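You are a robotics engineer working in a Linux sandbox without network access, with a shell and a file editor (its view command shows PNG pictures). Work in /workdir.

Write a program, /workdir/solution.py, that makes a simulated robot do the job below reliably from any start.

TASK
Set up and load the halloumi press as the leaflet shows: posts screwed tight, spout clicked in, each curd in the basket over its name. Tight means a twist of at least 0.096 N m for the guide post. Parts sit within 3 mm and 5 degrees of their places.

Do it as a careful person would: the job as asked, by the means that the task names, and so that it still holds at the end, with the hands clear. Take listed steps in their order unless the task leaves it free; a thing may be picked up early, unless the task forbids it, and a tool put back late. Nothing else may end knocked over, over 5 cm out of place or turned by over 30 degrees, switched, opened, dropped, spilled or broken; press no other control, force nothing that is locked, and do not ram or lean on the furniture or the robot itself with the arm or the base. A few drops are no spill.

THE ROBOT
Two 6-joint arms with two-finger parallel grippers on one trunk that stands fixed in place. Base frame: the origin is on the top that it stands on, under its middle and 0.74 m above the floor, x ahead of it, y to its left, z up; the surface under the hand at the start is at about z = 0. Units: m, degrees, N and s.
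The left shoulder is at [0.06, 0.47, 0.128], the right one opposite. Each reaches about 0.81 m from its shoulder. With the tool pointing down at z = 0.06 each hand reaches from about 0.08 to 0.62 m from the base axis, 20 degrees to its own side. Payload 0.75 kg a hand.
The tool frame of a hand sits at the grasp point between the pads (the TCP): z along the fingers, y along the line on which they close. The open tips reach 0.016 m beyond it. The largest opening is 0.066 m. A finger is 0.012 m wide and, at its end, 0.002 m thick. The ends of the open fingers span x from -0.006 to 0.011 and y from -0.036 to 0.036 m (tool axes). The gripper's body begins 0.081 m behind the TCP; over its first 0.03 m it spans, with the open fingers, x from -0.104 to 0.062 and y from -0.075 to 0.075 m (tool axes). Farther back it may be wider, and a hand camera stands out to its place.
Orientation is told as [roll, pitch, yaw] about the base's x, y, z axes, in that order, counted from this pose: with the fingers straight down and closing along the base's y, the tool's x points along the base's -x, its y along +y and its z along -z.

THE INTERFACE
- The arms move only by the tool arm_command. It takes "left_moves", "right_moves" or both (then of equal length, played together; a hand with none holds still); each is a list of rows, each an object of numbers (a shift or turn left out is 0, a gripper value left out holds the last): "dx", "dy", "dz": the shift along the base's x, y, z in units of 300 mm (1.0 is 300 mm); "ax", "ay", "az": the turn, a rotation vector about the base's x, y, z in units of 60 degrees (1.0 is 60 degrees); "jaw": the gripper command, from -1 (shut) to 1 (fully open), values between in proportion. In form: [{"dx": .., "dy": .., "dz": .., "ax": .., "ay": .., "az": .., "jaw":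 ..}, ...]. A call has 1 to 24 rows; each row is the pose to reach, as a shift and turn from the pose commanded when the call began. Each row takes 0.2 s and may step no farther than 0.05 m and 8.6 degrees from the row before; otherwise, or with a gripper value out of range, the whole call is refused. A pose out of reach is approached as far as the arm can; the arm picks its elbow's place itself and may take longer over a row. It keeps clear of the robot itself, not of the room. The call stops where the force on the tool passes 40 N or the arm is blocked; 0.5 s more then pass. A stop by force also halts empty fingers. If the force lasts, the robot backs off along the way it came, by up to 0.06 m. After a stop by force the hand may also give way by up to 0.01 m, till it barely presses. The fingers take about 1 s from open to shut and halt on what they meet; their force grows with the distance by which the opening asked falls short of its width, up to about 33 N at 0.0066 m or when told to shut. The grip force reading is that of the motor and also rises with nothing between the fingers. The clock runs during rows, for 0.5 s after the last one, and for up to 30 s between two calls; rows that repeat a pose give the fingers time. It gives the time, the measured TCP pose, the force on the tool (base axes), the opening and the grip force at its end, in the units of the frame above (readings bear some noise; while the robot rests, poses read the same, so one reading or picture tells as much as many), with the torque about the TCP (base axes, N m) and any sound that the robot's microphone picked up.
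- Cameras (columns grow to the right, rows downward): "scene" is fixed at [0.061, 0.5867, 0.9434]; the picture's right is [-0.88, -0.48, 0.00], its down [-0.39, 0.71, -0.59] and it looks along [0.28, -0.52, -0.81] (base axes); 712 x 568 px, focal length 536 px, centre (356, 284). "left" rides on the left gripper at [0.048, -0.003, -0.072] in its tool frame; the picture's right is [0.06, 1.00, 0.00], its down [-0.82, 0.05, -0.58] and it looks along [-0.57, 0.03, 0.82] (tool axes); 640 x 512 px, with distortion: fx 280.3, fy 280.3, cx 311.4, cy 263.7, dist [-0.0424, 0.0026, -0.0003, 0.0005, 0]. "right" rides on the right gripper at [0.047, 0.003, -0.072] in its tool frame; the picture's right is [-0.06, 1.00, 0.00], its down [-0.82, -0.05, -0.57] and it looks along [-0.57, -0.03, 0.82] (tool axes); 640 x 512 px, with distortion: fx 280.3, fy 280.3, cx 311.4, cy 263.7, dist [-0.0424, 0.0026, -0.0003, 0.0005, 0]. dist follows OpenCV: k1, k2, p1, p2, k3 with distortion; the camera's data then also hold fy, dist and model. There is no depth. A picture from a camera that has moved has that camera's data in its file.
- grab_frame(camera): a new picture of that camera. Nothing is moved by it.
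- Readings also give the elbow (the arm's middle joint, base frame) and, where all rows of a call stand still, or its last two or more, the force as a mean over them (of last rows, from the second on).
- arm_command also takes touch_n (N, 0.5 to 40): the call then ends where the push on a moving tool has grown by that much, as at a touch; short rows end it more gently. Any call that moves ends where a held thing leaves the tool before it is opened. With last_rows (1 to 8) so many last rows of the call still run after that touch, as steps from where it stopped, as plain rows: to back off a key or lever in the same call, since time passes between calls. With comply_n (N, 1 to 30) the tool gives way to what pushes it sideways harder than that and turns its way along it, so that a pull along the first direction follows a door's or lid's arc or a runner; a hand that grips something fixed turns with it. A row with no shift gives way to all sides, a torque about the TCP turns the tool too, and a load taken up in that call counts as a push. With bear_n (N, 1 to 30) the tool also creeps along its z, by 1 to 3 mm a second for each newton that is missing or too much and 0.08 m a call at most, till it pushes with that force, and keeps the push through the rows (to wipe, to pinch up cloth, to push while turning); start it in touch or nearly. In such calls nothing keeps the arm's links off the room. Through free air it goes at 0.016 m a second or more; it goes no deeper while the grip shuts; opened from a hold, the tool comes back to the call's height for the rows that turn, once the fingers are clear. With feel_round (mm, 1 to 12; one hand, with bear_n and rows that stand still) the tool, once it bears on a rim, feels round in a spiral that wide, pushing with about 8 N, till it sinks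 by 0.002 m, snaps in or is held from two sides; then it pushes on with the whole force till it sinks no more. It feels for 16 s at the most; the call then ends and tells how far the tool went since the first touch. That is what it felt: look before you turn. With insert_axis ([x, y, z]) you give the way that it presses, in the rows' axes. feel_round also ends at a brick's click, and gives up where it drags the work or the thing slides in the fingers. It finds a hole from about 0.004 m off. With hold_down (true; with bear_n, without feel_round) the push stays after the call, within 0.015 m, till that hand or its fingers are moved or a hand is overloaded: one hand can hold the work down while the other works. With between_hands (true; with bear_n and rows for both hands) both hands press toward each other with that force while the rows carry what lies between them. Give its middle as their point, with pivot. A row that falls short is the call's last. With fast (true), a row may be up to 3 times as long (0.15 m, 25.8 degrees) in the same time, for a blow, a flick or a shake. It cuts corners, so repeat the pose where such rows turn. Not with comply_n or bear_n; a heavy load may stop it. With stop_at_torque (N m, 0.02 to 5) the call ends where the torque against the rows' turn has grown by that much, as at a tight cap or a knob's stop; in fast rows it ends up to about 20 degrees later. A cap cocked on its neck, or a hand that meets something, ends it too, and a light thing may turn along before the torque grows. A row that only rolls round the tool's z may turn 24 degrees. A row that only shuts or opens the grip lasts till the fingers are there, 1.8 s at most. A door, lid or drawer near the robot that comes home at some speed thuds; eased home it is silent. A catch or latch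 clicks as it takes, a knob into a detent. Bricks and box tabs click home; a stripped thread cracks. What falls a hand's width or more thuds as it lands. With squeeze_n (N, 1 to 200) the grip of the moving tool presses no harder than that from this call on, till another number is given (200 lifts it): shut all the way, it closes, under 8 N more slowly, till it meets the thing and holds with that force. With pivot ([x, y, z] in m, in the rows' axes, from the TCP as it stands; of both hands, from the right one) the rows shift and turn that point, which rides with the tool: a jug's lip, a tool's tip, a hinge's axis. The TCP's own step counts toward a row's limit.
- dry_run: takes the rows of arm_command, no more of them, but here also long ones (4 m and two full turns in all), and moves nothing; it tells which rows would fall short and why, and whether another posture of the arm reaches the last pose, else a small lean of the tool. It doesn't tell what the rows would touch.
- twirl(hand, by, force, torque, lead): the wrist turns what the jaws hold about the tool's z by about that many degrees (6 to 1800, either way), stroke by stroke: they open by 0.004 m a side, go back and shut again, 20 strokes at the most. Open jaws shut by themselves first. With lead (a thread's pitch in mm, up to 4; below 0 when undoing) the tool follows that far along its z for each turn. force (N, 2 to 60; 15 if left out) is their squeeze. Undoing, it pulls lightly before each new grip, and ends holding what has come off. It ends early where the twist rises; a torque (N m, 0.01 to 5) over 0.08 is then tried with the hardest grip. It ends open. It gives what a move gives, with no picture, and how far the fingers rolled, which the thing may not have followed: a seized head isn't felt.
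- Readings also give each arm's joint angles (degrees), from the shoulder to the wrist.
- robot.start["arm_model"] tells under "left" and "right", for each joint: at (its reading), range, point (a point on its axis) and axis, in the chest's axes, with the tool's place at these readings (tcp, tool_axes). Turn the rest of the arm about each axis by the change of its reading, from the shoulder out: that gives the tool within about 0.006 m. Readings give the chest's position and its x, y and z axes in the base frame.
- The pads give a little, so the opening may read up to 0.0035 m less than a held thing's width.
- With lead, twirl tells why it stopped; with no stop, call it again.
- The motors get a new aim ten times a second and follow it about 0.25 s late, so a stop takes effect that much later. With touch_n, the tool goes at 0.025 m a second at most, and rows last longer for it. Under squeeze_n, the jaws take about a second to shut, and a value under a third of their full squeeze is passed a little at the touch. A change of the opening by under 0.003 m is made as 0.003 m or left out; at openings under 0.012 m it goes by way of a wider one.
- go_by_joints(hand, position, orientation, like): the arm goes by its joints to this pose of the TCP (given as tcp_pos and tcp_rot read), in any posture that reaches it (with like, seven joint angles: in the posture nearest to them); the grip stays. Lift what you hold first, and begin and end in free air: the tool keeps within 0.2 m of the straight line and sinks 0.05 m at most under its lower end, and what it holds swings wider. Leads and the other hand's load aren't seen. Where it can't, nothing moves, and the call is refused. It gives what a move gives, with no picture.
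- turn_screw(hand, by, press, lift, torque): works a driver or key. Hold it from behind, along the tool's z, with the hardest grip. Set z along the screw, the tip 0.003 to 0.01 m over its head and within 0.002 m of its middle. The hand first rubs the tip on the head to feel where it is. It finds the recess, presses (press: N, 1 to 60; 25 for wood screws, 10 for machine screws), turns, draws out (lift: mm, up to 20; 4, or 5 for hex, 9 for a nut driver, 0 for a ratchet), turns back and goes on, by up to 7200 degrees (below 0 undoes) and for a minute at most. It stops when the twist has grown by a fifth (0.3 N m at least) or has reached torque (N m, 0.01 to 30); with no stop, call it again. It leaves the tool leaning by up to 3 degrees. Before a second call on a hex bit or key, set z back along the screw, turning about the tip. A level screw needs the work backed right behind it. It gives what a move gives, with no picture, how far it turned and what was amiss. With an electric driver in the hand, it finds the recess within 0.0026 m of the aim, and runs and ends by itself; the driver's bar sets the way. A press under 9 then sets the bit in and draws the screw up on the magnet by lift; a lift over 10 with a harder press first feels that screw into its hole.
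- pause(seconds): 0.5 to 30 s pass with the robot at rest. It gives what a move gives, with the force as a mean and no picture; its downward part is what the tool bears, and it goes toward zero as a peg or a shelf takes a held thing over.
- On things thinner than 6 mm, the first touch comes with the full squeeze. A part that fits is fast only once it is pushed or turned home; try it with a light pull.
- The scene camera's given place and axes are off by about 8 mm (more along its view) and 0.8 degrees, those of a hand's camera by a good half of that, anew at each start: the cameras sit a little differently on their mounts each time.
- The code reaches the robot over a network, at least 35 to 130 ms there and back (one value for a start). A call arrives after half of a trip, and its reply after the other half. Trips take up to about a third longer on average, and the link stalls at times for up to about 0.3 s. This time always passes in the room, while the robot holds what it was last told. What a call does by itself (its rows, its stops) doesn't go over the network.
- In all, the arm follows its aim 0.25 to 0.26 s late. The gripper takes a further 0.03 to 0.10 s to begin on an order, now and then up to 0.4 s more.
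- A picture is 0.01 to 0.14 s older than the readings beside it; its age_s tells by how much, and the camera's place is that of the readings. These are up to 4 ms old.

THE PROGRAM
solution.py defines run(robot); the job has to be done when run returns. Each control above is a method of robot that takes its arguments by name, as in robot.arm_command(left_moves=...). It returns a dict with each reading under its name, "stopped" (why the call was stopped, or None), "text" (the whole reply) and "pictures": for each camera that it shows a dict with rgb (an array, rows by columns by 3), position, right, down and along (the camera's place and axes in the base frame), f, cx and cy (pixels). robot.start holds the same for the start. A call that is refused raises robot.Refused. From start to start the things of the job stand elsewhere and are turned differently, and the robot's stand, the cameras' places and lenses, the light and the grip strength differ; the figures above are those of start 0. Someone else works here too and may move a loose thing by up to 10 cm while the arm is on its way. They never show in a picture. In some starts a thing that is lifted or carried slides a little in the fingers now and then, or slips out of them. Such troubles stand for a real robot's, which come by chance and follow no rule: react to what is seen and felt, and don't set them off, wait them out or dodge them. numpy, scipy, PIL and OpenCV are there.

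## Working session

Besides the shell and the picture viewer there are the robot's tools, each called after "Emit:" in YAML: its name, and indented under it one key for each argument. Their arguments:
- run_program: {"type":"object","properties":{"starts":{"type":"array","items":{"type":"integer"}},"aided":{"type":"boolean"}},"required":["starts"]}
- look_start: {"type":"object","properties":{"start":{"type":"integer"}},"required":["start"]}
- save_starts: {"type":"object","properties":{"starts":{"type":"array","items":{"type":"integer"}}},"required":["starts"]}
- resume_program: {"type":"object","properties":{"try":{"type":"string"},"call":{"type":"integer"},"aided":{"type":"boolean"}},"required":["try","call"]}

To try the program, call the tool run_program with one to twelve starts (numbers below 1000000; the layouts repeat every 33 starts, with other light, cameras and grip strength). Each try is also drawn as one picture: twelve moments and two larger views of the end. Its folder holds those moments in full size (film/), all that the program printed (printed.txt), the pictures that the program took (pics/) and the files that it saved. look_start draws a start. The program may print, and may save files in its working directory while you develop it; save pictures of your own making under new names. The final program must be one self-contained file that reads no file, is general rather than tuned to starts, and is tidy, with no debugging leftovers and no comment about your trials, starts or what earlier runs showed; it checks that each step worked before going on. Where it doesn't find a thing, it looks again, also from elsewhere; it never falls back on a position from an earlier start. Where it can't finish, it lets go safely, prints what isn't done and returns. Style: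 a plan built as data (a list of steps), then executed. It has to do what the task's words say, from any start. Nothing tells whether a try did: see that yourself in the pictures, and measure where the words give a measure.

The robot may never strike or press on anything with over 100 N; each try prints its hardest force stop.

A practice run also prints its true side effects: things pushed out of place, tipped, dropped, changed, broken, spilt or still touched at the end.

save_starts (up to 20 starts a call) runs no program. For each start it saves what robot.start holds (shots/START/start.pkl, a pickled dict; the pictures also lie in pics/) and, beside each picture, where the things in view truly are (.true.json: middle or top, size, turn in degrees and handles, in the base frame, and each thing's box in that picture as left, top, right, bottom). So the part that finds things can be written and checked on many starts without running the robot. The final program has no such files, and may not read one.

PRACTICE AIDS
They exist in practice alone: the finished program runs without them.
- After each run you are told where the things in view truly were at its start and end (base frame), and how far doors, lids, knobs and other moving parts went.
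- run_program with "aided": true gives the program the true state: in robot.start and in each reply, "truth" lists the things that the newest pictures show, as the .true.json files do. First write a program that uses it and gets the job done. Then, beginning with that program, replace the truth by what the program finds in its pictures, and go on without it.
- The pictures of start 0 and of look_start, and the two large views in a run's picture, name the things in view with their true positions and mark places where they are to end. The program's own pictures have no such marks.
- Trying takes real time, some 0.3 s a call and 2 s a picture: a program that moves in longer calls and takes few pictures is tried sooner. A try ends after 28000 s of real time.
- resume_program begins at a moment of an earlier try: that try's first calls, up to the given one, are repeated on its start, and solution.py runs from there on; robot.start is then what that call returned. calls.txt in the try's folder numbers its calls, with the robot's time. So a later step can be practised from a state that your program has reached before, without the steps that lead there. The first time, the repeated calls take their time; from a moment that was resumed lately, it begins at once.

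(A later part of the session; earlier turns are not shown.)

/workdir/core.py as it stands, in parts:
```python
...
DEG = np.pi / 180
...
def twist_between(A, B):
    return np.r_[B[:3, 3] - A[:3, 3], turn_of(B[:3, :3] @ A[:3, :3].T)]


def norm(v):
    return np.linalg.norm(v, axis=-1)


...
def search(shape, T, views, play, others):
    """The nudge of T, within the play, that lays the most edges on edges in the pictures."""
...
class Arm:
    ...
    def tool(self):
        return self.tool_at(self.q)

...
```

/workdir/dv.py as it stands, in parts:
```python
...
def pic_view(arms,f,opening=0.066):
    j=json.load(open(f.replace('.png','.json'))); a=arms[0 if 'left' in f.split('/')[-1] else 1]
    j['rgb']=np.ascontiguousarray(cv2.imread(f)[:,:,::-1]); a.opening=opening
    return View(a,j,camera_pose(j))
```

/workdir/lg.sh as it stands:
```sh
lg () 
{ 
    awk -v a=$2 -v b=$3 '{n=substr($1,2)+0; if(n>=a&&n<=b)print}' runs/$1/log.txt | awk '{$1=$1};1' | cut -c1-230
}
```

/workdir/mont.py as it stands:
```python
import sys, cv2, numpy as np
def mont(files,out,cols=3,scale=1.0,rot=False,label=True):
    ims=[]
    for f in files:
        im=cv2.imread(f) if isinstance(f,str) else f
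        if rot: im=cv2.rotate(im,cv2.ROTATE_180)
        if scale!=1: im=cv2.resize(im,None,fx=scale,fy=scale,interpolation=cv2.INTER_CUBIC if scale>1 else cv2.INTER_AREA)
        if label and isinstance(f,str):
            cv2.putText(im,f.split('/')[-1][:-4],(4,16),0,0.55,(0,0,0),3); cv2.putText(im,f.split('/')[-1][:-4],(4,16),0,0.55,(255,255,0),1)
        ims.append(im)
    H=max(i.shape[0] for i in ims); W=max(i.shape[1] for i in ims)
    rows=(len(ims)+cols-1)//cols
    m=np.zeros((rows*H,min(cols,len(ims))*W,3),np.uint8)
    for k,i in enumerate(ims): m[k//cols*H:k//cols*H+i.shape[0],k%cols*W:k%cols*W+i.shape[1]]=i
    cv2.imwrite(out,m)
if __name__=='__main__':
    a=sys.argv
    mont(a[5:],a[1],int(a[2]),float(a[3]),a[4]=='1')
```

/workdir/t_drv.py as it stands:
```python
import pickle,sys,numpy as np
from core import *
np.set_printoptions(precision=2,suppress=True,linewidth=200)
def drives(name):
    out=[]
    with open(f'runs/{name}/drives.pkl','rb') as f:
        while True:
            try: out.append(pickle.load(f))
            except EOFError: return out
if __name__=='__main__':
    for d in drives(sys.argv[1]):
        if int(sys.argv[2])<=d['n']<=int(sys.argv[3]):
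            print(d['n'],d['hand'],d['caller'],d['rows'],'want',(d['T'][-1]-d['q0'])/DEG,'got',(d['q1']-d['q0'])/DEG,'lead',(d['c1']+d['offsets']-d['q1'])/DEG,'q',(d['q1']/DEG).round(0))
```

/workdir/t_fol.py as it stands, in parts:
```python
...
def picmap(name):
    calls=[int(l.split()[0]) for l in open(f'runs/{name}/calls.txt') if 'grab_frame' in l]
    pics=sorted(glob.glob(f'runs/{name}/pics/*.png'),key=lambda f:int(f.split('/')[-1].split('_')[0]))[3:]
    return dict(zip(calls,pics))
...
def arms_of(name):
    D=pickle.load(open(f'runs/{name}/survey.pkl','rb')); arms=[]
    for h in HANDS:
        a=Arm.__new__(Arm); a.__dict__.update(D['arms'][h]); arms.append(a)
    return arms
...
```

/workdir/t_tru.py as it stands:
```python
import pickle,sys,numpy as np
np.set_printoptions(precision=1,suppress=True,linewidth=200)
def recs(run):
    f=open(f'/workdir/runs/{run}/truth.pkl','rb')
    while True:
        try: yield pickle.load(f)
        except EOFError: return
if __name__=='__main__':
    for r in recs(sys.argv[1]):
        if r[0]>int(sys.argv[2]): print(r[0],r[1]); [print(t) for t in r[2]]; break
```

```bash
cd /workdir && cat > t_pl.py <<'EOF'
# first measure after each placement, per kind
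import glob,re,sys,numpy as np
for pat in sys.argv[1:]:
    D={}
    for f in sorted(glob.glob(pat+'/log.txt')):
        pend=None
        for l in open(f):
            m=re.match(r'\[\d+\] (\w+) .* tilt (\d+)/(\d+).* final',l)
            if m: pend=m.group(1)
            m=re.search(r'PLACE (\w+) \[([^\]]*)\] misfit (\S+)',l)
            if m and m.group(1)==pend:
                v=np.array(m.group(2).split(),float); pend=None
                if np.isfinite(float(m.group(3))): D.setdefault(m.group(1),[]).append(np.hypot(*v[:2]))
    print(pat)
    for k,v in D.items(): v=np.array(v); print('  %-9s n %2d median %.1f  p90 %.1f  >1.6: %d  >2.25: %d'%(k,len(v),np.median(v),np.percentile(v,90),(v>1.6).sum(),(v>2.25).sum()))
EOF
python3 t_pl.py 'runs/031_*' 'runs/032_*'; cat t_curd.py | head -30; python3 t_curd.py 'runs/032_*' | tail -45
```

```text
runs/031_*
  post      n 20 median 0.5  p90 0.8  >1.6: 0  >2.25: 0
  cup       n 13 median 0.7  p90 1.1  >1.6: 1  >2.25: 0
  spout     n  9 median 0.1  p90 0.4  >1.6: 0  >2.25: 0
  basket    n 36 median 0.7  p90 1.2  >1.6: 1  >2.25: 0
  curd      n 39 median 1.1  p90 2.2  >1.6: 11  >2.25: 4
  follower  n 36 median 0.8  p90 1.5  >1.6: 3  >2.25: 0
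  beam      n  9 median 1.1  p90 1.4  >1.6: 1  >2.25: 0
  weight    n 18 median 1.0  p90 1.4  >1.6: 2  >2.25: 0
runs/032_*
  spout     n  7 median 0.3  p90 0.4  >1.6: 0  >2.25: 0
  basket    n 30 median 0.9  p90 1.5  >1.6: 2  >2.25: 0
  post      n 10 median 0.4  p90 0.6  >1.6: 0  >2.25: 0
  cup       n  6 median 0.8  p90 1.0  >1.6: 0  >2.25: 0
  curd      n 24 median 1.0  p90 2.2  >1.6: 6  >2.25: 3
  follower  n 26 median 1.2  p90 3.0  >1.6: 9  >2.25: 5
  beam      n  5 median 0.7  p90 1.2  >1.6: 0  >2.25: 0
  weight    n  9 median 1.1  p90 1.9  >1.6: 3  >2.25: 0
import re,glob,sys,numpy as np
np.set_printoptions(precision=1,suppress=True,sign=' ',linewidth=200)
nums=lambda s:np.array(list(map(float,re.findall(r'-?\d+\.?\d*',s))))
rows=[]
for f in sorted(glob.glob(sys.argv[1]+'/log.txt')):
    cur=None
    for l in open(f).read().replace('\n ',' ').split('\n'):
        m=re.match(r'\[(\d+)\] curd .*(left|right) tilt (\d+)/(\d+)',l)
        if m: cur=dict(name=f.split('start')[1][:2].strip('/'),n=m[1],tilt=int(m[4])) if 'final' in l else None; continue
        if not cur: continue
        if 'TROUBLE' in l: cur=None; continue
        if ' grip w' in l: cur['w0']=nums(l.split('grip')[1])[:2]
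        if 'fit_in_hand' in l: cur['slide']=nums(l.split('moved')[1])
        if 'lower to' in l: cur['h']=nums(l.split(':')[1])[0]
        if 'settle' in l: cur['s']=nums(l.split('->')[1])[:3]
        if 'peek held' in l: x=nums(l.split('curd')[1]); cur['held']=x[1:4]; cur['w']=x[7:9]; cur['F']=x[9:12]
        if 'peek away' in l: cur['away']=nums(l.split('curd')[1])[1:4]
        if 'PLACE curd' in l and 'away' in cur:
            cur['place']=nums(l.split('curd')[1])[:2]; rows.append(cur); cur=None
for r in sorted(rows,key=lambda r:np.linalg.norm(r['place'])):
    print('%2s %4s t%2d h%4.1f sz%4.1f'%(r['name'],r['n'],r['tilt'],r['h'],r['s'][2]),'w',r['w0'],r['w'],'held',r['held'],'away',r['away'][:2],'place %.1f'%np.linalg.norm(r['place']))
from t_drv import drives,forward,DEG,unit
import functools
D=functools.cache(drives); print()
for r in sorted(rows,key=lambda r:-np.linalg.norm(r['away'][:2]-r['held'][:2]))[:20]:
    name=glob.glob(sys.argv[1].replace('*','start'+r['name']))[0].split('/')[1]
    L=[l for l in open(f'runs/{name}/log.txt') if 'peek' in l and int(l[1:l.index(']')])>int(r['n'])][:3]
    n=int(L[0][1:L[0].index(']')]); d=[d for d in D(name) if d['n']<n][-1]
    T=forward(np.array([.06,.47 if d['hand']=='left' else -.47,.128]),d['q1'])[0]
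    y=unit(T[:2,1]); x=np.array([y[1],-y[0]]); x*=np.sign(x@T[:2,2]); A=np.array([x,y])
13 1021 t40 h-0.3 sz 0.8 w [ 47.5   2.6] [ 47.5   3. ] held [-0.4 -0.2  0.3] away [-1.   0.4] place 0.2
18  899 t32 h-1.3 sz 0.7 w [ 47.7   3.6] [ 47.7   3.8] held [ 0.  -0.2  0.3] away [-0.1 -0.3] place 0.4
 4  342 t16 h-0.5 sz 1.0 w [ 47.3   4.2] [ 47.3   4.4] held [-0.1  0.2  0.1] away [ 0.1 -0.1] place 0.4
18  740 t16 h-0.2 sz-0.1 w [ 47.5   2.6] [ 47.5   3.1] held [ 0.1 -0.3  0.3] away [-0.1 -0.7] place 0.4
 4  407 t24 h-0.4 sz 0.4 w [ 47.5   4.3] [ 47.5   4. ] held [-0.3  0.   0.3] away [-0.3  0.2] place 0.5
24  708 t56 h 0.5 sz 0.5 w [ 47.3   5.2] [ 47.4   5. ] held [-0.1  0.   0.3] away [-0.3 -1.2] place 0.7
24  987 t48 h 0.2 sz 0.9 w [ 47.7   2.5] [ 47.7   2.4] held [-0.5  0.2  0.4] away [ 0.6  1.1] place 0.7
13  924 t40 h-0.5 sz 0.1 w [ 47.1   5.6] [ 47.1   5.5] held [-0.2 -0.8  0. ] away [-2.1 -0.9] place 0.8
 6  637 t24 h-0.3 sz 0.8 w [ 47.5   3.9] [ 47.5   3.9] held [ 0.5  0.7  0.6] away [-0.  -0.5] place 0.9
24  817 t24 h 0.1 sz 0.6 w [ 47.6   4.2] [ 47.6   4. ] held [-1.4  1.1 -0.1] away [-1.9  2. ] place 0.9
 6  520 t32 h-0.2 sz-0.1 w [ 47.3   4. ] [ 47.3   3.8] held [ 0.2 -0.5  0.3] away [-0.3 -0.9] place 0.9
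13  780 t48 h 0.4 sz 0.2 w [ 47.7   2.9] [ 47.7   2.3] held [-0.2 -0.2  0.2] away [-0.5 -0.4] place 1.0
13  850 t56 h 0.0 sz-0.2 w [ 47.3   3.6] [ 47.1   3.8] held [ 0.2 -0.2 -0.1] away [-1.8 -1. ] place 1.0
24  886 t32 h 0.6 sz 0.5 w [ 47.4   4.8] [ 47.5   5. ] held [ 0.1 -0.2  0. ] away [-0.7 -2.5] place 1.1
 7  881 t48 h 0.1 sz 0.5 w [ 47.1   5.8] [ 47.1   6.4] held [ 0.4 -0.2  0.4] away [ 0.4 -0.5] place 1.1
 7  954 t32 h-0.7 sz-0.4 w [ 47.3   5.9] [ 47.3   5.8] held [-0.1 -0.3 -0.1] away [-0.1 -0.6] place 1.1
 7 1031 t32 h-0.6 sz-0.3 w [ 47.4   2.6] [ 47.4   2.6] held [-0.9  1.   0.2] away [-1.2  1.3] place 1.1
 7  765 t 0 h-0.2 sz 0.2 w [ 47.6   2.7] [ 47.6   2.8] held [-0.   0.   0.2] away [ 0.1  0.1] place 1.5
18 1128 t48 h-0.1 sz-0.3 w [ 47.    5.8] [ 47.    6.1] held [-0.1 -0.   0.4] away [-0.6 -0.2] place 1.6
18  817 t48 h 0.0 sz-0.4 w [ 47.7   3. ] [ 47.7   2.3] held [-0.3  0.1  0. ] away [-1.9 -1.9] place 1.8
 6  444 t16 h 0.3 sz-1.0 w [ 47.1   5.3] [ 47.1   4.5] held [-0.6  0.3  0.4] away [-0.8  0.3] place 1.9
 6  269 t 8 h-0.4 sz 0.4 w [ 47.1   5.7] [ 47.1   6.2] held [-0.4  0.4  0.3] away [-0.6  0.8] place 2.4
18 1035 t40 h-0.6 sz 0.9 w [ 47.3   3.6] [ 47.3   3.6] held [-0.1 -0.4  0.3] away [-2.5 -1.7] place 3.0
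 7  675 t56 h 0.6 sz 0.2 w [ 47.6   3.6] [ 47.6   3.4] held [-0.2 -0.3  0.4] away [-2.5  3.1] place 3.9

7 712 right t 56 q5   17 ahead,side: held [-0.36 -0.02] open [-1.12 -0.34] 0.32 away [ 0.97  3.86] 0.74 F [-4.36 -0.53] [-6.7  -0.92]
18 1082 left t 40 q5  -13 ahead,side: held [ 0.22 -0.35] open [ 0.82 -3.17] 0.67 away [-0.53 -2.98] 0.74 F [10.7  -1.64] [10.27 -1.08]
18 863 right t 48 q5   25 ahead,side: held [-0.15  0.28] open [-1.66 -1.59] 0.55 away [-2.69 -0.06] 0.76 F [ 2.33 -0.02] [-4.76 -2.23]
24 927 right t 32 q5   18 ahead,side: held [-0.03 -0.22] open [-3.04 -0.66] 0.60 away [-2.02 -1.64] 0.74 F [-3.06 -2.25] [ 1.16 -0.09]
13 892 right t 56 q5   46 ahead,side: held [ 0.07 -0.27] open [-0.48  0.16] 0.69 away [-2.06  0.04] 0.86 F [ 1.22  0.91] [-0.05  1.3 ]
13 970 right t 40 q5   31 ahead,side: held [-0.57 -0.59] open [-2.03  0.48] 0.75 away [-2.27  0.27] 0.75 F [-8.06 -3.79] [-7.15 -2.81]
24 1038 left t 48 q5    7 ahead,side: held [-0.45 -0.3 ] open [ 0.47 -0.2 ] 0.34 away [-0.56  1.12] 0.78 F [ 1.75  1.46] [ 1.05 -0.25]
6 675 right t 24 q5    1 ahead,side: held [ 0.85  0.13] open [ 0.07 -0.21] 0.73 away [-0.36 -0.35] 0.81 F [ 4.81  0.52] [-1.42 -0.13]
24 744 right t 56 q5  -28 ahead,side: held [-0.04  0.09] open [-0.04  0.09] 0.73 away [-1.22 -0.23] 0.77 F [ 3.83 -0.44] [11.39 -3.46]
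24 854 left t 24 q5   14 ahead,side: held [-1.71 -0.51] open [-3.72 -0.07] 0.60 away [-2.73 -0.4 ] 0.82 F [-5.33 -0.28] [-2.22 -1.25]
13 1059 left t 40 q5   -7 ahead,side: held [-0.14 -0.42] open [-0.43 -0.42] 0.73 away [-0.99 -0.42] 0.74 F [ 1.06 -0.78] [ 9.47 -0.2 ]
6 560 right t 32 q5    8 ahead,side: held [-0.22 -0.49] open [-0.51 -0.63] 0.74 away [-0.86 -0.41] 0.80 F [-2.2  -0.31] [-7.57 -0.08]
18 1171 left t 48 q5   21 ahead,side: held [-0.05 -0.09] open [-0.11 -0.4 ] 0.71 away [-0.12 -0.62] 0.76 F [-3.33 -0.44] [-3.67 -1.05]
18 784 left t 16 q5  -91 ahead,side: held [-0.14 -0.28] open [-0.57 -0.01] 0.72 away [-0.56 -0.43] 0.83 F [-0.28 -0.  ] [ 0.34 -6.08]
6 315 left t 8 q5   22 ahead,side: held [-0.55 -0.14] open [-1.  -0.1] 0.84 away [-1.  -0.1] 0.91 F [-2.46 -1.55] [ 1.6  0.9]
7 1083 left t 32 q5    0 ahead,side: held [-1.34 -0.1 ] open [-1.56 -0.05] 0.69 away [-1.76 -0.15] 0.77 F [-7.57  0.68] [-5.83  0.97]
13 820 left t 48 q5  -96 ahead,side: held [-0.27 -0.07] open [-0.35  0.2 ] 0.64 away [-0.63 -0.09] 0.78 F [ 0.34 -2.98] [ 0.25 -2.93]
4 382 left t 16 q5   34 ahead,side: held [-0.22 -0.01] open [ 0.13  0.27] 0.78 away [ 0.13  0.05] 0.85 F [-2.72 -2.26] [ 3.81  3.4 ]
7 919 right t 48 q5  -22 ahead,side: held [-0.03 -0.45] open [-0.35 -0.47] 0.70 away [-0.31 -0.56] 0.72 F [ 0.34 -0.29] [ 9.92 -3.59]
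7 1002 right t 32 q5  -22 ahead,side: held [-0.32 -0.02] open [-1.13 -0.14] 0.68 away [-0.59 -0.14] 0.79 F [-2.25  1.78] [ 9.07 -2.86]
```

```bash
cd /workdir && . ./lg.sh; lg 032_start7 700 720; lg 032_start18 1072 1090; cat t_fol.py | head -30; sed -n '708,718p' runs/032_start7/calls.txt | cut -c1-250; ls runs/032_start7/ov | grep "^071"
```

```text
[707] lower to 0: 0.6 lateral [-0.4 0.3 -0.2 0.4 0.3 -0.2 0.7 -0.6 0.1 -0.2 0.2 -0.5 0. 0.4 0.8 -0.2 0.6 0.4 0.5 0.7 0.7 -0.6] z [ 0.1 -1.8 -4.1 3.4 1.7 -1.8 0.2 0.4 1.9 0. -0.6] rot [ 0.1 -0.5 -0.5] w 47.6 f 3.6 F [ 2.9 6.6 -0.7]
[708] settle [ 0.7 -0.6 0.5] -> [-0.1 0. 0.2 0.1 -0.4 -0.1] in 1
[712] peek held curd 0.45 [-0.2 -0.3 0.4 -0. -0.1 -0. ] w 47.6 f 3.4 F [-2.2 -3.8 -2.9] M [0.21, 0.03, -0.04]
[714] peek open curd 0.32 [-0.4 -1.1 0. 0. -0. 0. ] w 65.5 f 0.1 F [-3.3 -5.9 -0.5] M [0.11, -0.06, 0.07]
[716] peek away curd 0.74 [-2.5 3.1 0.4 0.1 -0.3 -0. ] w 65.6 f 0.0 F [-4.5 -8.2 -4. ] M [0.11, 0.01, 0.01]
[1077] lower to 0: -0.6 lateral [ 0.5 -0.4 0.6 1. 0.1 -0.8 0.5 -0.5 0.9 -0.5 0.2 -0.4 -0.4 0.1 0.4 0.7 -0.5 0.4 -0.2 -1.1 0.3 0.4 0.5 -0.3 -0.4 0.4] z [-0.7 1.5 0. 1.4 -0.5 1.5 0.4 3.1 0.8 2.7 1.6 0.1 0.6] rot [-0.6 -0.4 -0.4] w 4
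[1080] settle [-0.4 0.4 1.1] -> [-0.3 0.1 0.9 -0.4 -0.1 -0.2] in 3
[1082] peek held curd 0.74 [-0.1 -0.4 0.3 -0.3 -0.2 -0. ] w 47.3 f 3.6 F [ 6.3 -8.8 3.4] M [0.08, 0.1, 0.05]
[1084] peek open curd 0.67 [-1.7 -2.8 0.2 -0.3 0. 0. ] w 65.9 f 0.1 F [ 6.4 -8.1 0.1] M [0.05, 0.06, 0.0]
[1086] peek away curd 0.74 [-2.5 -1.7 0.3 -0.1 -0.1 -0. ] w 65.9 f 0.0 F [ 5.7 -8.3 2.4] M [0.16, 0.05, 0.01]
from dv import *
from t_land import fits
import sys
@functools.cache
def picmap(name):
    calls=[int(l.split()[0]) for l in open(f'runs/{name}/calls.txt') if 'grab_frame' in l]
    pics=sorted(glob.glob(f'runs/{name}/pics/*.png'),key=lambda f:int(f.split('/')[-1].split('_')[0]))[3:]
    return dict(zip(calls,pics))
def views_of(name,r,arms):
    V=[]
    for v in r['views']:
        w=pic_view(arms,picmap(name)[v['call']],v['opening']); w.stand_at(v['tool']); V.append(w)
    return V
def arms_of(name):
    D=pickle.load(open(f'runs/{name}/survey.pkl','rb')); arms=[]
    for h in HANDS:
        a=Arm.__new__(Arm); a.__dict__.update(D['arms'][h]); arms.append(a)
    return arms
if __name__=='__main__':
    ims=[]
    for name,n in (('030_start25',1445),('030_start22',1280),('030_start29',1200),('030_start30',1180)):
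        arms=arms_of(name); r=min([r for r in fits(name) if r['kind']=='follower' and r['caller']=='fit_in_hand'],key=lambda r:abs(r['n']-n))
        v=views_of(name,r,arms)[0]
        ims.append(overlay(v,[(SHAPES['follower'],r['U'])],5,80))
    mont(ims,'v/a.png',2)
708 1736.6 s arm_command
709 1738.4 s arm_command
710 1740.2 s arm_command
711 1741.2 s arm_command
712 1741.3 s grab_frame
713 1743.2 s arm_command
714 1743.4 s grab_frame
715 1746.8 s arm_command
716 1747.0 s grab_frame
717 1752.0 s arm_command
718 1756.8 s arm_command
0712_curd_held.jpg
0714_curd_open.jpg
0716_curd_away.jpg
```

```bash
cd /workdir && python3 mont.py v/a.png 3 0.8 0 runs/032_start7/ov/071[246]_curd* runs/032_start18/ov/108[246]_curd* runs/032_start18/ov/086[357]_curd* && python3 - <<'EOF'
from t_fol import *
from t_tru import recs
for name,ns in (('032_start7',(712,714,716)),('032_start18',(1082,1084,1086)),('032_start18',(863,865,867)),('032_start24',(927,929,931))):
    arms=arms_of(name); V=[pic_view(arms,picmap(name)[n]) for n in ns]
    print(name,'tool move on opening',twist_between(V[0].tool,V[1].tool)*np.repeat([1e3,1/DEG],3),'y axis',V[0].tool[:3,1],'z axis',V[0].tool[:3,2])
    for n,st,T in recs(name):
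        if ns[0]-5<=n<=ns[-1]:
            print('  ',n,[(t['name'][:6],t['centre'],t['tilt']) for t in T if ('curd' in t['name'] or 'basket' in t['name']) and norm(np.array(t['centre'][:2])-V[0].tool[:2,3])<.03])
EOF
```

```text
032_start7 tool move on opening [-1.4  0.7  0.  -0.1 -0.2  0.2] y axis [-0.8  0.6  0. ] z axis [ 0.5  0.7 -0.6]
   707 [('rush b', [0.429, 0.158, 0.103], 0), ('plain ', [0.428, 0.159, 0.112], 1)]
   708 [('rush b', [0.429, 0.158, 0.103], 0), ('plain ', [0.428, 0.159, 0.112], 1)]
   709 [('rush b', [0.429, 0.158, 0.103], 0), ('plain ', [0.428, 0.159, 0.112], 1)]
   710 [('rush b', [0.429, 0.158, 0.103], 0), ('plain ', [0.427, 0.16, 0.111], 1)]
   711 [('rush b', [0.428, 0.158, 0.103], 0), ('plain ', [0.427, 0.159, 0.111], 1)]
   712 [('rush b', [0.428, 0.158, 0.103], 0), ('plain ', [0.427, 0.159, 0.111], 1)]
   713 [('rush b', [0.431, 0.157, 0.107], 11), ('plain ', [0.431, 0.157, 0.116], 11)]
   714 [('rush b', [0.431, 0.157, 0.107], 11), ('plain ', [0.431, 0.157, 0.116], 11)]
   715 [('rush b', [0.426, 0.161, 0.103], 0), ('plain ', [0.425, 0.162, 0.111], 0)]
   716 [('rush b', [0.426, 0.161, 0.103], 0), ('plain ', [0.425, 0.162, 0.111], 0)]
032_start18 tool move on opening [-0.2  1.2 -3.   0.3  0.  -0. ] y axis [ 0.7  0.7 -0. ] z axis [ 0.4 -0.5 -0.8]
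   1077 [('rush b', [0.457, -0.051, 0.103], 0), ('chilli', [0.458, -0.052, 0.111], 0)]
   1078 [('rush b', [0.457, -0.051, 0.103], 0), ('chilli', [0.456, -0.05, 0.111], 1)]
   1079 [('rush b', [0.457, -0.051, 0.103], 0), ('chilli', [0.457, -0.051, 0.111], 1)]
   1080 [('rush b', [0.457, -0.051, 0.103], 0), ('chilli', [0.457, -0.051, 0.111], 1)]
   1081 [('rush b', [0.457, -0.051, 0.103], 0), ('chilli', [0.458, -0.052, 0.111], 0)]
   1082 [('rush b', [0.457, -0.051, 0.103], 0), ('chilli', [0.458, -0.052, 0.111], 0)]
   1083 [('rush b', [0.456, -0.052, 0.103], 0), ('chilli', [0.455, -0.053, 0.111], 0)]
   1084 [('rush b', [0.456, -0.052, 0.103], 0), ('chilli', [0.455, -0.053, 0.111], 0)]
   1085 [('rush b', [0.456, -0.052, 0.103], 0), ('chilli', [0.455, -0.053, 0.111], 0)]
   1086 [('rush b', [0.456, -0.052, 0.103], 0), ('chilli', [0.455, -0.053, 0.111], 0)]
032_start18 tool move on opening [-0.  -0.8 -0.3 -0.2  0.1 -0.1] y axis [-0.7  0.7 -0. ] z axis [ 0.5  0.5 -0.7]
   858 [('mint c', [0.459, 0.082, 0.113], 0), ('rush b', [0.46, 0.082, 0.103], 0)]
   859 [('mint c', [0.459, 0.081, 0.113], 0), ('rush b', [0.46, 0.082, 0.103], 0)]
   860 [('mint c', [0.459, 0.081, 0.112], 0), ('rush b', [0.46, 0.082, 0.103], 0)]
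   861 [('mint c', [0.459, 0.08, 0.113], 0), ('rush b', [0.46, 0.081, 0.103], 0)]
   862 [('mint c', [0.459, 0.08, 0.113], 0), ('rush b', [0.46, 0.081, 0.103], 0)]
   863 [('mint c', [0.459, 0.08, 0.113], 0), ('rush b', [0.46, 0.081, 0.103], 0)]
   864 [('mint c', [0.459, 0.079, 0.111], 0), ('rush b', [0.46, 0.08, 0.103], 0)]
   865 [('mint c', [0.459, 0.079, 0.111], 0), ('rush b', [0.46, 0.08, 0.103], 0)]
   866 [('mint c', [0.459, 0.079, 0.111], 0), ('rush b', [0.46, 0.08, 0.103], 0)]
   867 [('mint c', [0.459, 0.079, 0.111], 0), ('rush b', [0.46, 0.08, 0.103], 0)]
032_start24 tool move on opening [ 0.8 -0.1  0.7 -0.  -0.3 -0. ] y axis [-0.6  0.8 -0. ] z axis [ 0.4  0.3 -0.9]
   922 [('rush b', [0.491, -0.013, 0.103], 0), ('plain ', [0.491, -0.013, 0.12], 1)]
   923 [('rush b', [0.491, -0.014, 0.103], 0), ('plain ', [0.491, -0.014, 0.112], 0)]
   924 [('rush b', [0.49, -0.014, 0.103], 0), ('plain ', [0.492, -0.013, 0.113], 0)]
   925 [('rush b', [0.49, -0.014, 0.103], 0), ('plain ', [0.492, -0.013, 0.113], 0)]
   926 [('rush b', [0.49, -0.014, 0.103], 0), ('plain ', [0.492, -0.014, 0.113], 1)]
   927 [('rush b', [0.49, -0.014, 0.103], 0), ('plain ', [0.492, -0.014, 0.113], 1)]
   928 [('rush b', [0.49, -0.015, 0.103], 0), ('plain ', [0.492, -0.015, 0.111], 0)]
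   929 [('rush b', [0.49, -0.015, 0.103], 0), ('plain ', [0.492, -0.015, 0.111], 0)]
   930 [('rush b', [0.49, -0.015, 0.103], 0), ('plain ', [0.492, -0.015, 0.111], 0)]
   931 [('rush b', [0.49, -0.015, 0.103], 0), ('plain ', [0.492, -0.015, 0.111], 0)]
```

View /workdir/v/a.png

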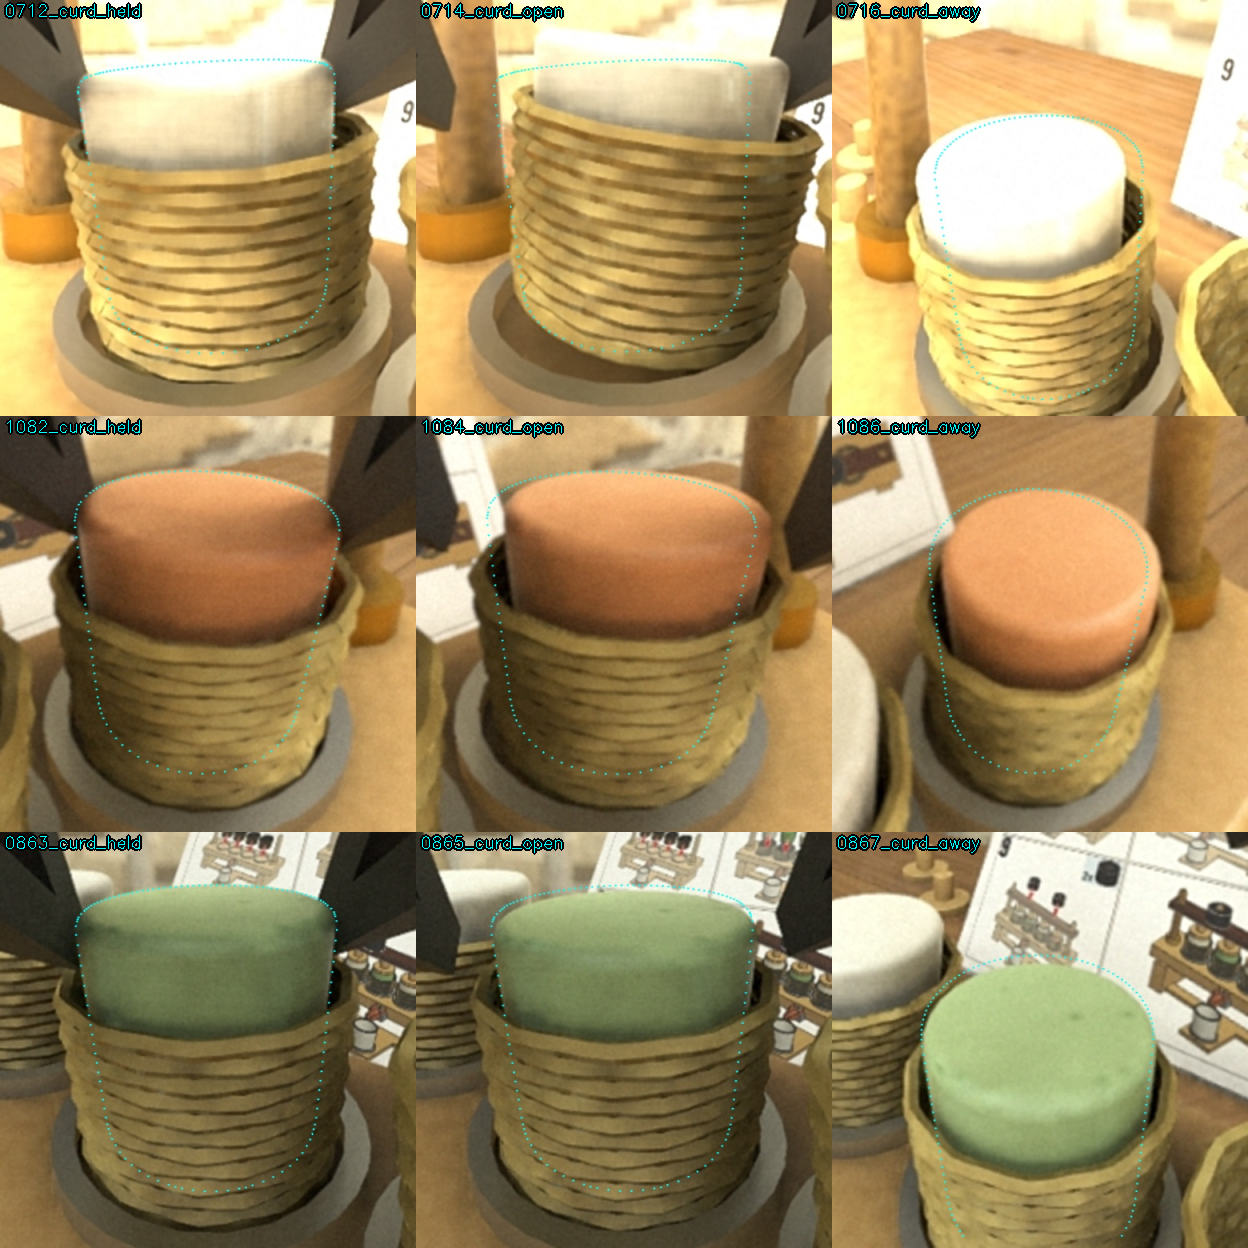

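```bash
cd /workdir && . ./lg.sh; lg 032_start1 347 560 | grep -v "locate_board\|free_hands\|merit [0-9.]*$"; echo; lg 032_start3 647 1252 | grep -v "locate_board\|free_hands\|merit [0-9.]*$\|settle\|lower" | cut -c1-150
```

```text
[347] DROP cup [362.2 52.6 99.9] lean 0
[348] BALK left the held thing left the tool q [-62.3 25.7 76.8 23.4 68.3 -72.1] tcp [363.2 50.9 124.5] w 65.9 f 0.0 F [ 0.3 -3.3 0.3] M [0.13, -0.04, 0.07]
[348] TROUBLE step 2 the left arm was stopped: the held thing left the tool
[360] -- find_again cup
[376] stray cup merit 0.40 [384.1 57.9 33.6] lean 86
[376] stray cup merit 0.38 [467.6 149.8 114.7] lean 172
[376] stray cup merit 0.34 [ 338.6 -135. 21.5] lean 169
[391] stray cup merit 0.50 [ 326.9 -187.3 28.2] lean 174
[391] stray cup merit 0.43 [469.7 81.5 116. ] lean 168
[391] stray cup merit 0.41 [ 423.4 -182.6 29.2] lean 172
[407] stray cup merit 0.51 [471.5 101.6 116. ] lean 174
[407] stray cup merit 0.51 [439.5 148.5 107.3] lean 11
[407] stray cup merit 0.49 [457.8 111.2 112.5] lean 80
[422] stray cup merit 0.48 [ 316.8 -173.9 30. ] lean 81
[422] stray cup merit 0.44 [ 319.8 -178.9 29.5] lean 91
[422] stray cup merit 0.42 [ 28.8 -19.1 21.6] lean 160
[438] stray cup merit 0.43 [501.6 42.8 116.4] lean 87
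[438] stray cup merit 0.40 [486.2 -29.7 106.5] lean 162
[438] stray cup merit 0.36 [482.7 23.9 114.9] lean 174
[450] stray cup merit 0.39 [ 73.8 368.4 31.6] lean 78
[450] stray cup merit 0.30 [ 76.1 368.2 31.4] lean 84
[450] stray cup merit 0.29 [379.7 57. 34.1] lean 18
[462] stray cup merit 0.35 [ 497.8 -202.7 20.9] lean 99
[462] stray cup merit 0.35 [ 327.1 -197.6 25.8] lean 72
[462] stray cup merit 0.34 [454.9 -75.1 105.8] lean 11
[472] stray cup merit 0.78 [480.4 154.8 109. ] lean 172
[472] stray cup merit 0.55 [474.4 150.3 105.8] lean 15
[472] stray cup merit 0.49 [472.2 155.4 107.5] lean 63
[472] cup [480.4 154.8 109. ] left tilt 54/34 pinch [ 0. 0. 22.] cost 14.1 -> [142.9 115. 22.8]
[478] sight cup found 0.42 moved [-5.6 -0.3 -0.9 -0. -0. 0. ]
[478] TROUBLE step 2 the cup isn't where it was
[488] -- find_again cup
[503] stray cup merit 0.67 [481.9 34.1 106.3] lean 13
[503] stray cup merit 0.63 [480.6 32.3 107.7] lean 170
[503] stray cup merit 0.61 [385.4 58.9 32.3] lean 82
[519] stray cup merit 0.44 [473.9 162.4 108.2] lean 165
[519] stray cup merit 0.42 [439.1 142.2 106.8] lean 15
[519] stray cup merit 0.41 [393.7 68.2 31.6] lean 69
[533] stray cup merit 0.51 [470.7 91.2 106.6] lean 175
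[533] stray cup merit 0.42 [ 459.8 -172.6 28.9] lean 87
[533] stray cup merit 0.41 [ 423.7 -182.6 28.9] lean 172
[544] stray cup merit 0.80 [480.1 154.3 108.9] lean 172
[544] stray cup merit 0.79 [480. 154.3 108.5] lean 172
[544] stray cup merit 0.59 [474.1 150.6 105.6] lean 14
[544] cup [480.1 154.3 108.9] left tilt 54/34 pinch [ 0. 0. 22.] cost 14.2 -> [142.9 115. 22.8]
[549] sight cup found 0.41 moved [-4.9 -1.5 -3. -0. -0. 0. ]
[549] TROUBLE step 2 the cup isn't where it was
[560] -- find_again cup

[647] DROP basket [424.4 -79.3 165.7] lean 14
[648] BALK right the held thing left the tool q [ 59.2 29.9 62.4 -35.5 81.6 75.4] tcp [426.7 -79.3 186.7] w 65.5 f 0.0 F [-4. -6.5 -3. ] M [0.15, 0.05
[648] TROUBLE step 7 the right arm was stopped: the held thing left the tool
[655] -- find_again basket
[673] stray basket merit 0.51 [ 453.4 -205.2 109.9] lean 164
[673] stray basket merit 0.47 [494.4 -38.4 110. ] lean 12
[673] stray basket merit 0.45 [499.6 -92.3 119.5] lean 99
[692] stray basket merit 0.60 [484.5 170.2 19.1] lean 18
[692] stray basket merit 0.58 [482.2 153.9 25.3] lean 68
[692] stray basket merit 0.56 [427.3 -57.6 109.6] lean 15
[709] stray basket merit 0.72 [ 505.7 -269.8 115.1] lean 76
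[709] stray basket merit 0.54 [ 460.2 -205.7 106.5] lean 170
[709] stray basket merit 0.52 [427.9 -91.5 101.3] lean 12
[709] basket [ 505.7 -269.8 115.1] right tilt 36/60 pinch [ 0. 0. 18.] cost 16.8 -> [ 459.9 -201.7 86. ] final
[716] sight basket found 0.50 moved [-4.8 -2.6 -1.4 0. -0. -2.7]
[716] TROUBLE step 7 the basket isn't where it was
[722] -- find_again basket
[736] stray basket merit 0.72 [ 456.2 -148.9 99.9] lean 4
[736] stray basket merit 0.64 [467.7 -94.7 118. ] lean 72
[736] stray basket merit 0.62 [464.2 -83. 107.8] lean 157
[736] basket [ 456.2 -148.9 99.9] right tilt 15/16 pinch [ 0. -0. 32.] cost 4.9 -> [ 459.9 -201.8 86. ] final
[743] sight basket found 0.54 moved [ 4.5 4.8 0.3 -0. 0. -0. ]
[743] TROUBLE step 7 the basket isn't where it was
[749] -- find_again basket
[770] stray basket merit 0.59 [462.3 -62.8 106.6] lean 161
[770] stray basket merit 0.51 [ 536.1 -104.4 33.5] lean 88
[770] stray basket merit 0.50 [536.2 -85.4 32. ] lean 85
[790] stray basket merit 0.74 [ 504.8 -269.6 114.5] lean 76
[790] stray basket merit 0.55 [427. -90.6 102.3] lean 13
[790] stray basket merit 0.53 [ 457.9 -204.9 105.4] lean 167
[790] basket [ 504.8 -269.6 114.5] right tilt 52/48 pinch [-0. 0. 18.] cost 17.9 -> [ 459.9 -202. 86. ] final
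[796] sight basket found 0.49 moved [-6.8 1.9 2. -0. -0. -2.5]
[796] TROUBLE step 7 the basket isn't where it was
[801] -- find_again basket
[815] stray basket merit 0.70 [ 457.5 -148.2 99.8] lean 4
[815] stray basket merit 0.70 [ 468.8 -401.1 28.5] lean 80
[815] stray basket merit 0.67 [463.3 -79.9 106.2] lean 155
[815] basket [ 457.5 -148.2 99.8] right tilt 20/16 pinch [ 0. -0. 32.] cost 4.9 -> [ 459.9 -201.9 86. ] final
[821] sight basket found 0.54 moved [ 4.3 3.8 -0.4 -0. 0. -0. ]
[821] TROUBLE step 7 the basket isn't where it was
[827] -- find_again basket
[848] stray basket merit 0.51 [ 394. -175.2 31.7] lean 76
[848] stray basket merit 0.49 [465.7 -66.2 107.1] lean 160
[848] stray basket merit 0.46 [462.2 -60.6 109.7] lean 12
[868] stray basket merit 0.60 [429.9 -87.1 103.1] lean 5
[868] stray basket merit 0.53 [ 460.1 -205.8 106.9] lean 170
[868] stray basket merit 0.53 [ 463.2 -148. 104.4] lean 16
[887] stray basket merit 0.58 [486.6 172.6 18.9] lean 15
[887] stray basket merit 0.54 [484.1 155.2 24.7] lean 69
[887] stray basket merit 0.53 [465.5 -64.4 110.6] lean 162
[906] stray basket merit 0.70 [474.6 -86.1 104.3] lean 165
[906] stray basket merit 0.62 [ 499.9 -143.2 101.6] lean 170
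[906] stray basket merit 0.61 [ 502.5 -144.1 100.8] lean 11
[924] stray basket merit 0.54 [ 450.1 -152.2 100.7] lean 10
[924] stray basket merit 0.54 [508.5 7.5 110.5] lean 15
[924] stray basket merit 0.54 [495.6 -97.2 102.5] lean 14
[936] stray basket merit 0.70 [ 307.5 -288.4 24. ] lean 85
[936] stray basket merit 0.59 [ 342.7 -120.4 22.9] lean 12
[936] stray basket merit 0.48 [ 308.8 -282.5 24.7] lean 80
[936] basket [ 307.5 -288.4 24. ] right tilt 43/42 pinch [ 0. -0. 18.] cost 7.3 -> [ 459.9 -201.8 86. ] final
[939] sight basket found 0.10 moved [ 0.1 -0.2 -0.2 0. -0. -0. ]
[939] TROUBLE step 7 the basket isn't where it was
[946] -- find_again basket
[957] stray basket merit 0.76 [ 450.4 -216.4 106.3] lean 173
[957] stray basket merit 0.73 [ 425.1 -234.2 106.4] lean 12
[957] stray basket merit 0.64 [ 425.9 -178.1 102. ] lean 176
[957] basket [ 450.4 -216.4 106.3] right tilt 49/49 pinch [ 0. 0. 18.] cost 16.6 -> [237.6 -17.6 24.8]
[962] sight basket found 0.29 moved [ 5.4 3.7 1. 0. -0. 0. ]
[962] TROUBLE step 7 the basket isn't where it was
[969] -- find_again basket
[986] stray basket merit 0.70 [ 345.2 -396.8 24.9] lean 87
[986] stray basket merit 0.53 [459.5 -65.1 118.5] lean 88
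[986] stray basket merit 0.51 [388.4 -36.9 25.4] lean 94
[986] basket [ 345.2 -396.8 24.9] right tilt 30/60 pinch [ 0. 0. 18.] cost 10.2 -> [ 459.9 -202. 86. ] final
[992] sight basket found 0.73 moved [ 1.5 -4.3 0.2 0. 0. -0.5]
[995] sight basket found 0.43 moved [-3. -1.7 -0.2 0. -0. -0.7]
[995] TROUBLE step 7 the basket isn't where it was
[1004] -- find_again basket
[1019] stray basket merit 0.61 [ 435.8 -258.6 102.6] lean 176
[1019] stray basket merit 0.61 [ 451.1 -216. 111.2] lean 167
[1019] stray basket merit 0.57 [ 437.4 -258.5 102.2] lean 5
[1037] stray basket merit 0.44 [ 456.8 -402. 29. ] lean 78
[1037] stray basket merit 0.35 [ 460.9 -401.4 25.9] lean 102
[1037] stray basket merit 0.28 [ 391.4 -553.5 23. ] lean 82
[1053] stray basket merit 0.61 [ 583.9 -330.1 25.1] lean 66
[1053] stray basket merit 0.61 [ 425.8 -179.8 103.4] lean 174
[1053] stray basket merit 0.61 [ 459.5 -138.1 105.9] lean 163
[1066] stray basket merit 0.31 [ 313.3 -397.1 32.8] lean 84
[1066] stray basket merit 0.30 [ 184.7 -465.3 19.3] lean 169
[1066] stray basket merit 0.30 [ 284.4 -396.6 32.4] lean 83
[1077] stray basket merit 0.69 [ 307.2 -288.4 23.9] lean 85
[1077] stray basket merit 0.63 [ 307.8 -283.5 24.7] lean 83
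[1077] stray basket merit 0.20 [ 341.2 -398.2 21.2] lean 75
[1088] stray basket merit 0.46 [ 535.8 -353.4 17. ] lean 162
[1088] stray basket merit 0.32 [ 627.7 -367.7 16.1] lean 15
[1088] stray basket merit 0.17 [ 719.5 -376.2 24.1] lean 19
[1106] stray basket merit 0.66 [474.4 -84. 104.1] lean 165
[1106] stray basket merit 0.57 [ 502.2 -144.7 101.7] lean 10
[1106] stray basket merit 0.55 [510.6 -86.4 109.9] lean 7
[1123] stray basket merit 0.59 [ 352.7 -403.4 25.4] lean 105
[1123] stray basket merit 0.55 [483.8 165.4 23. ] lean 19
[1123] stray basket merit 0.54 [427.5 -58.8 109.2] lean 16
[1140] stray basket merit 0.40 [ 341.1 -393. 25. ] lean 74
[1140] stray basket merit 0.40 [ 155.1 -193.6 19.7] lean 14
[1140] stray basket merit 0.36 [57.6 33.3 31.8] lean 69
[1159] stray basket merit 0.76 [506.6 191.2 25.3] lean 154
[1159] stray basket merit 0.56 [508.5 8.1 110.6] lean 16
[1159] stray basket merit 0.54 [ 470. -133.5 112.3] lean 172
[1159] basket [506.6 191.2 25.3] left tilt 34/36 pinch [ 0. 0. 18.] cost 13.6 -> [297.6 67.6 24.8]
[1166] sight basket found 0.47 moved [-0.4 -0.3 -0.2 0. 0. -0. ]
[1166] TROUBLE step 7 the basket isn't where it was
[1174] -- find_again basket
[1187] stray basket merit 0.89 [502.6 195.9 28. ] lean 84
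[1187] stray basket merit 0.68 [500.7 191.5 23. ] lean 157
[1187] stray basket merit 0.64 [504. 193. 15.4] lean 16
[1187] basket [502.6 195.9 28. ] left tilt 2/0 pinch [ 0. 0. 18.] cost 11.2 -> [212.4 67.6 24.8]
[1191] sight basket found 0.97 moved [-0.8 0.5 -1.9 0. -0. 0.4]
[1198] sight basket found 0.98 moved [-0.2 0.4 -1. 0. -0. 0.4]
[1201] grip w 52.9 f 9.9 F [ 6.1 -5.3 0. ] M [0.02, 0.11, 0.08]
[1203] fit_in_hand basket found 0.97 moved [-0.1 0.4 -1. 0. 0. 0. ]
[1208] fit_in_hand basket found 0.97 moved [-0. 0.6 0.3 0. 0. 0. ]
[1214] basket [225.7 54.2 27.2] right tilt 41/42 pinch [ 0. 0. 18.] cost 7.2 -> [ 459.9 -201.8 86. ] final
[1221] sight basket found 0.77 moved [-5.2 -2.4 -1.3 0. 0. -1.2]
[1227] sight basket found 0.95 moved [-2.2 -1. 1.4 -0. -0. 0.5]
[1230] grip w 52.2 f 10.2 F [ 0.5 0.2 -0.3] M [-0.1, 0.01, -0.02]
[1232] fit_in_hand basket found 0.98 moved [-0.7 0.5 -0.7 0. -0. 0. ]
[1236] fit_in_hand basket found 0.99 moved [-0.9 0.2 -1. 0. 0. 0. ]
[1236] aim board found 0.82 moved [-0.9 0.6 -1.1 0.1 0. 0. ]
[1252] measure board found 0.92 moved [-0.6 0.4 -1.1 0. 0. 0. ]
[1252] measure board found 0.93 moved [-0. -0.1 -1.1 0. 0. 0. ]
[1252] measure board found 0.93 moved [ 0.1 0.1 -0.9 -0. 0. -0. ]
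[1252] measure basket found 0.98 moved [ 0.2 0.9 -0.9 -0.1 -0.1 -0. ]
[1252] PLACE basket [ 0.1 0.9 -0.9 -0.1 -0.1 -0. ] misfit 0.35 board [ 464.4 -102.5] -2.98
[1252] SAVED
[1252] DONE
[1252] -- stand_down
```

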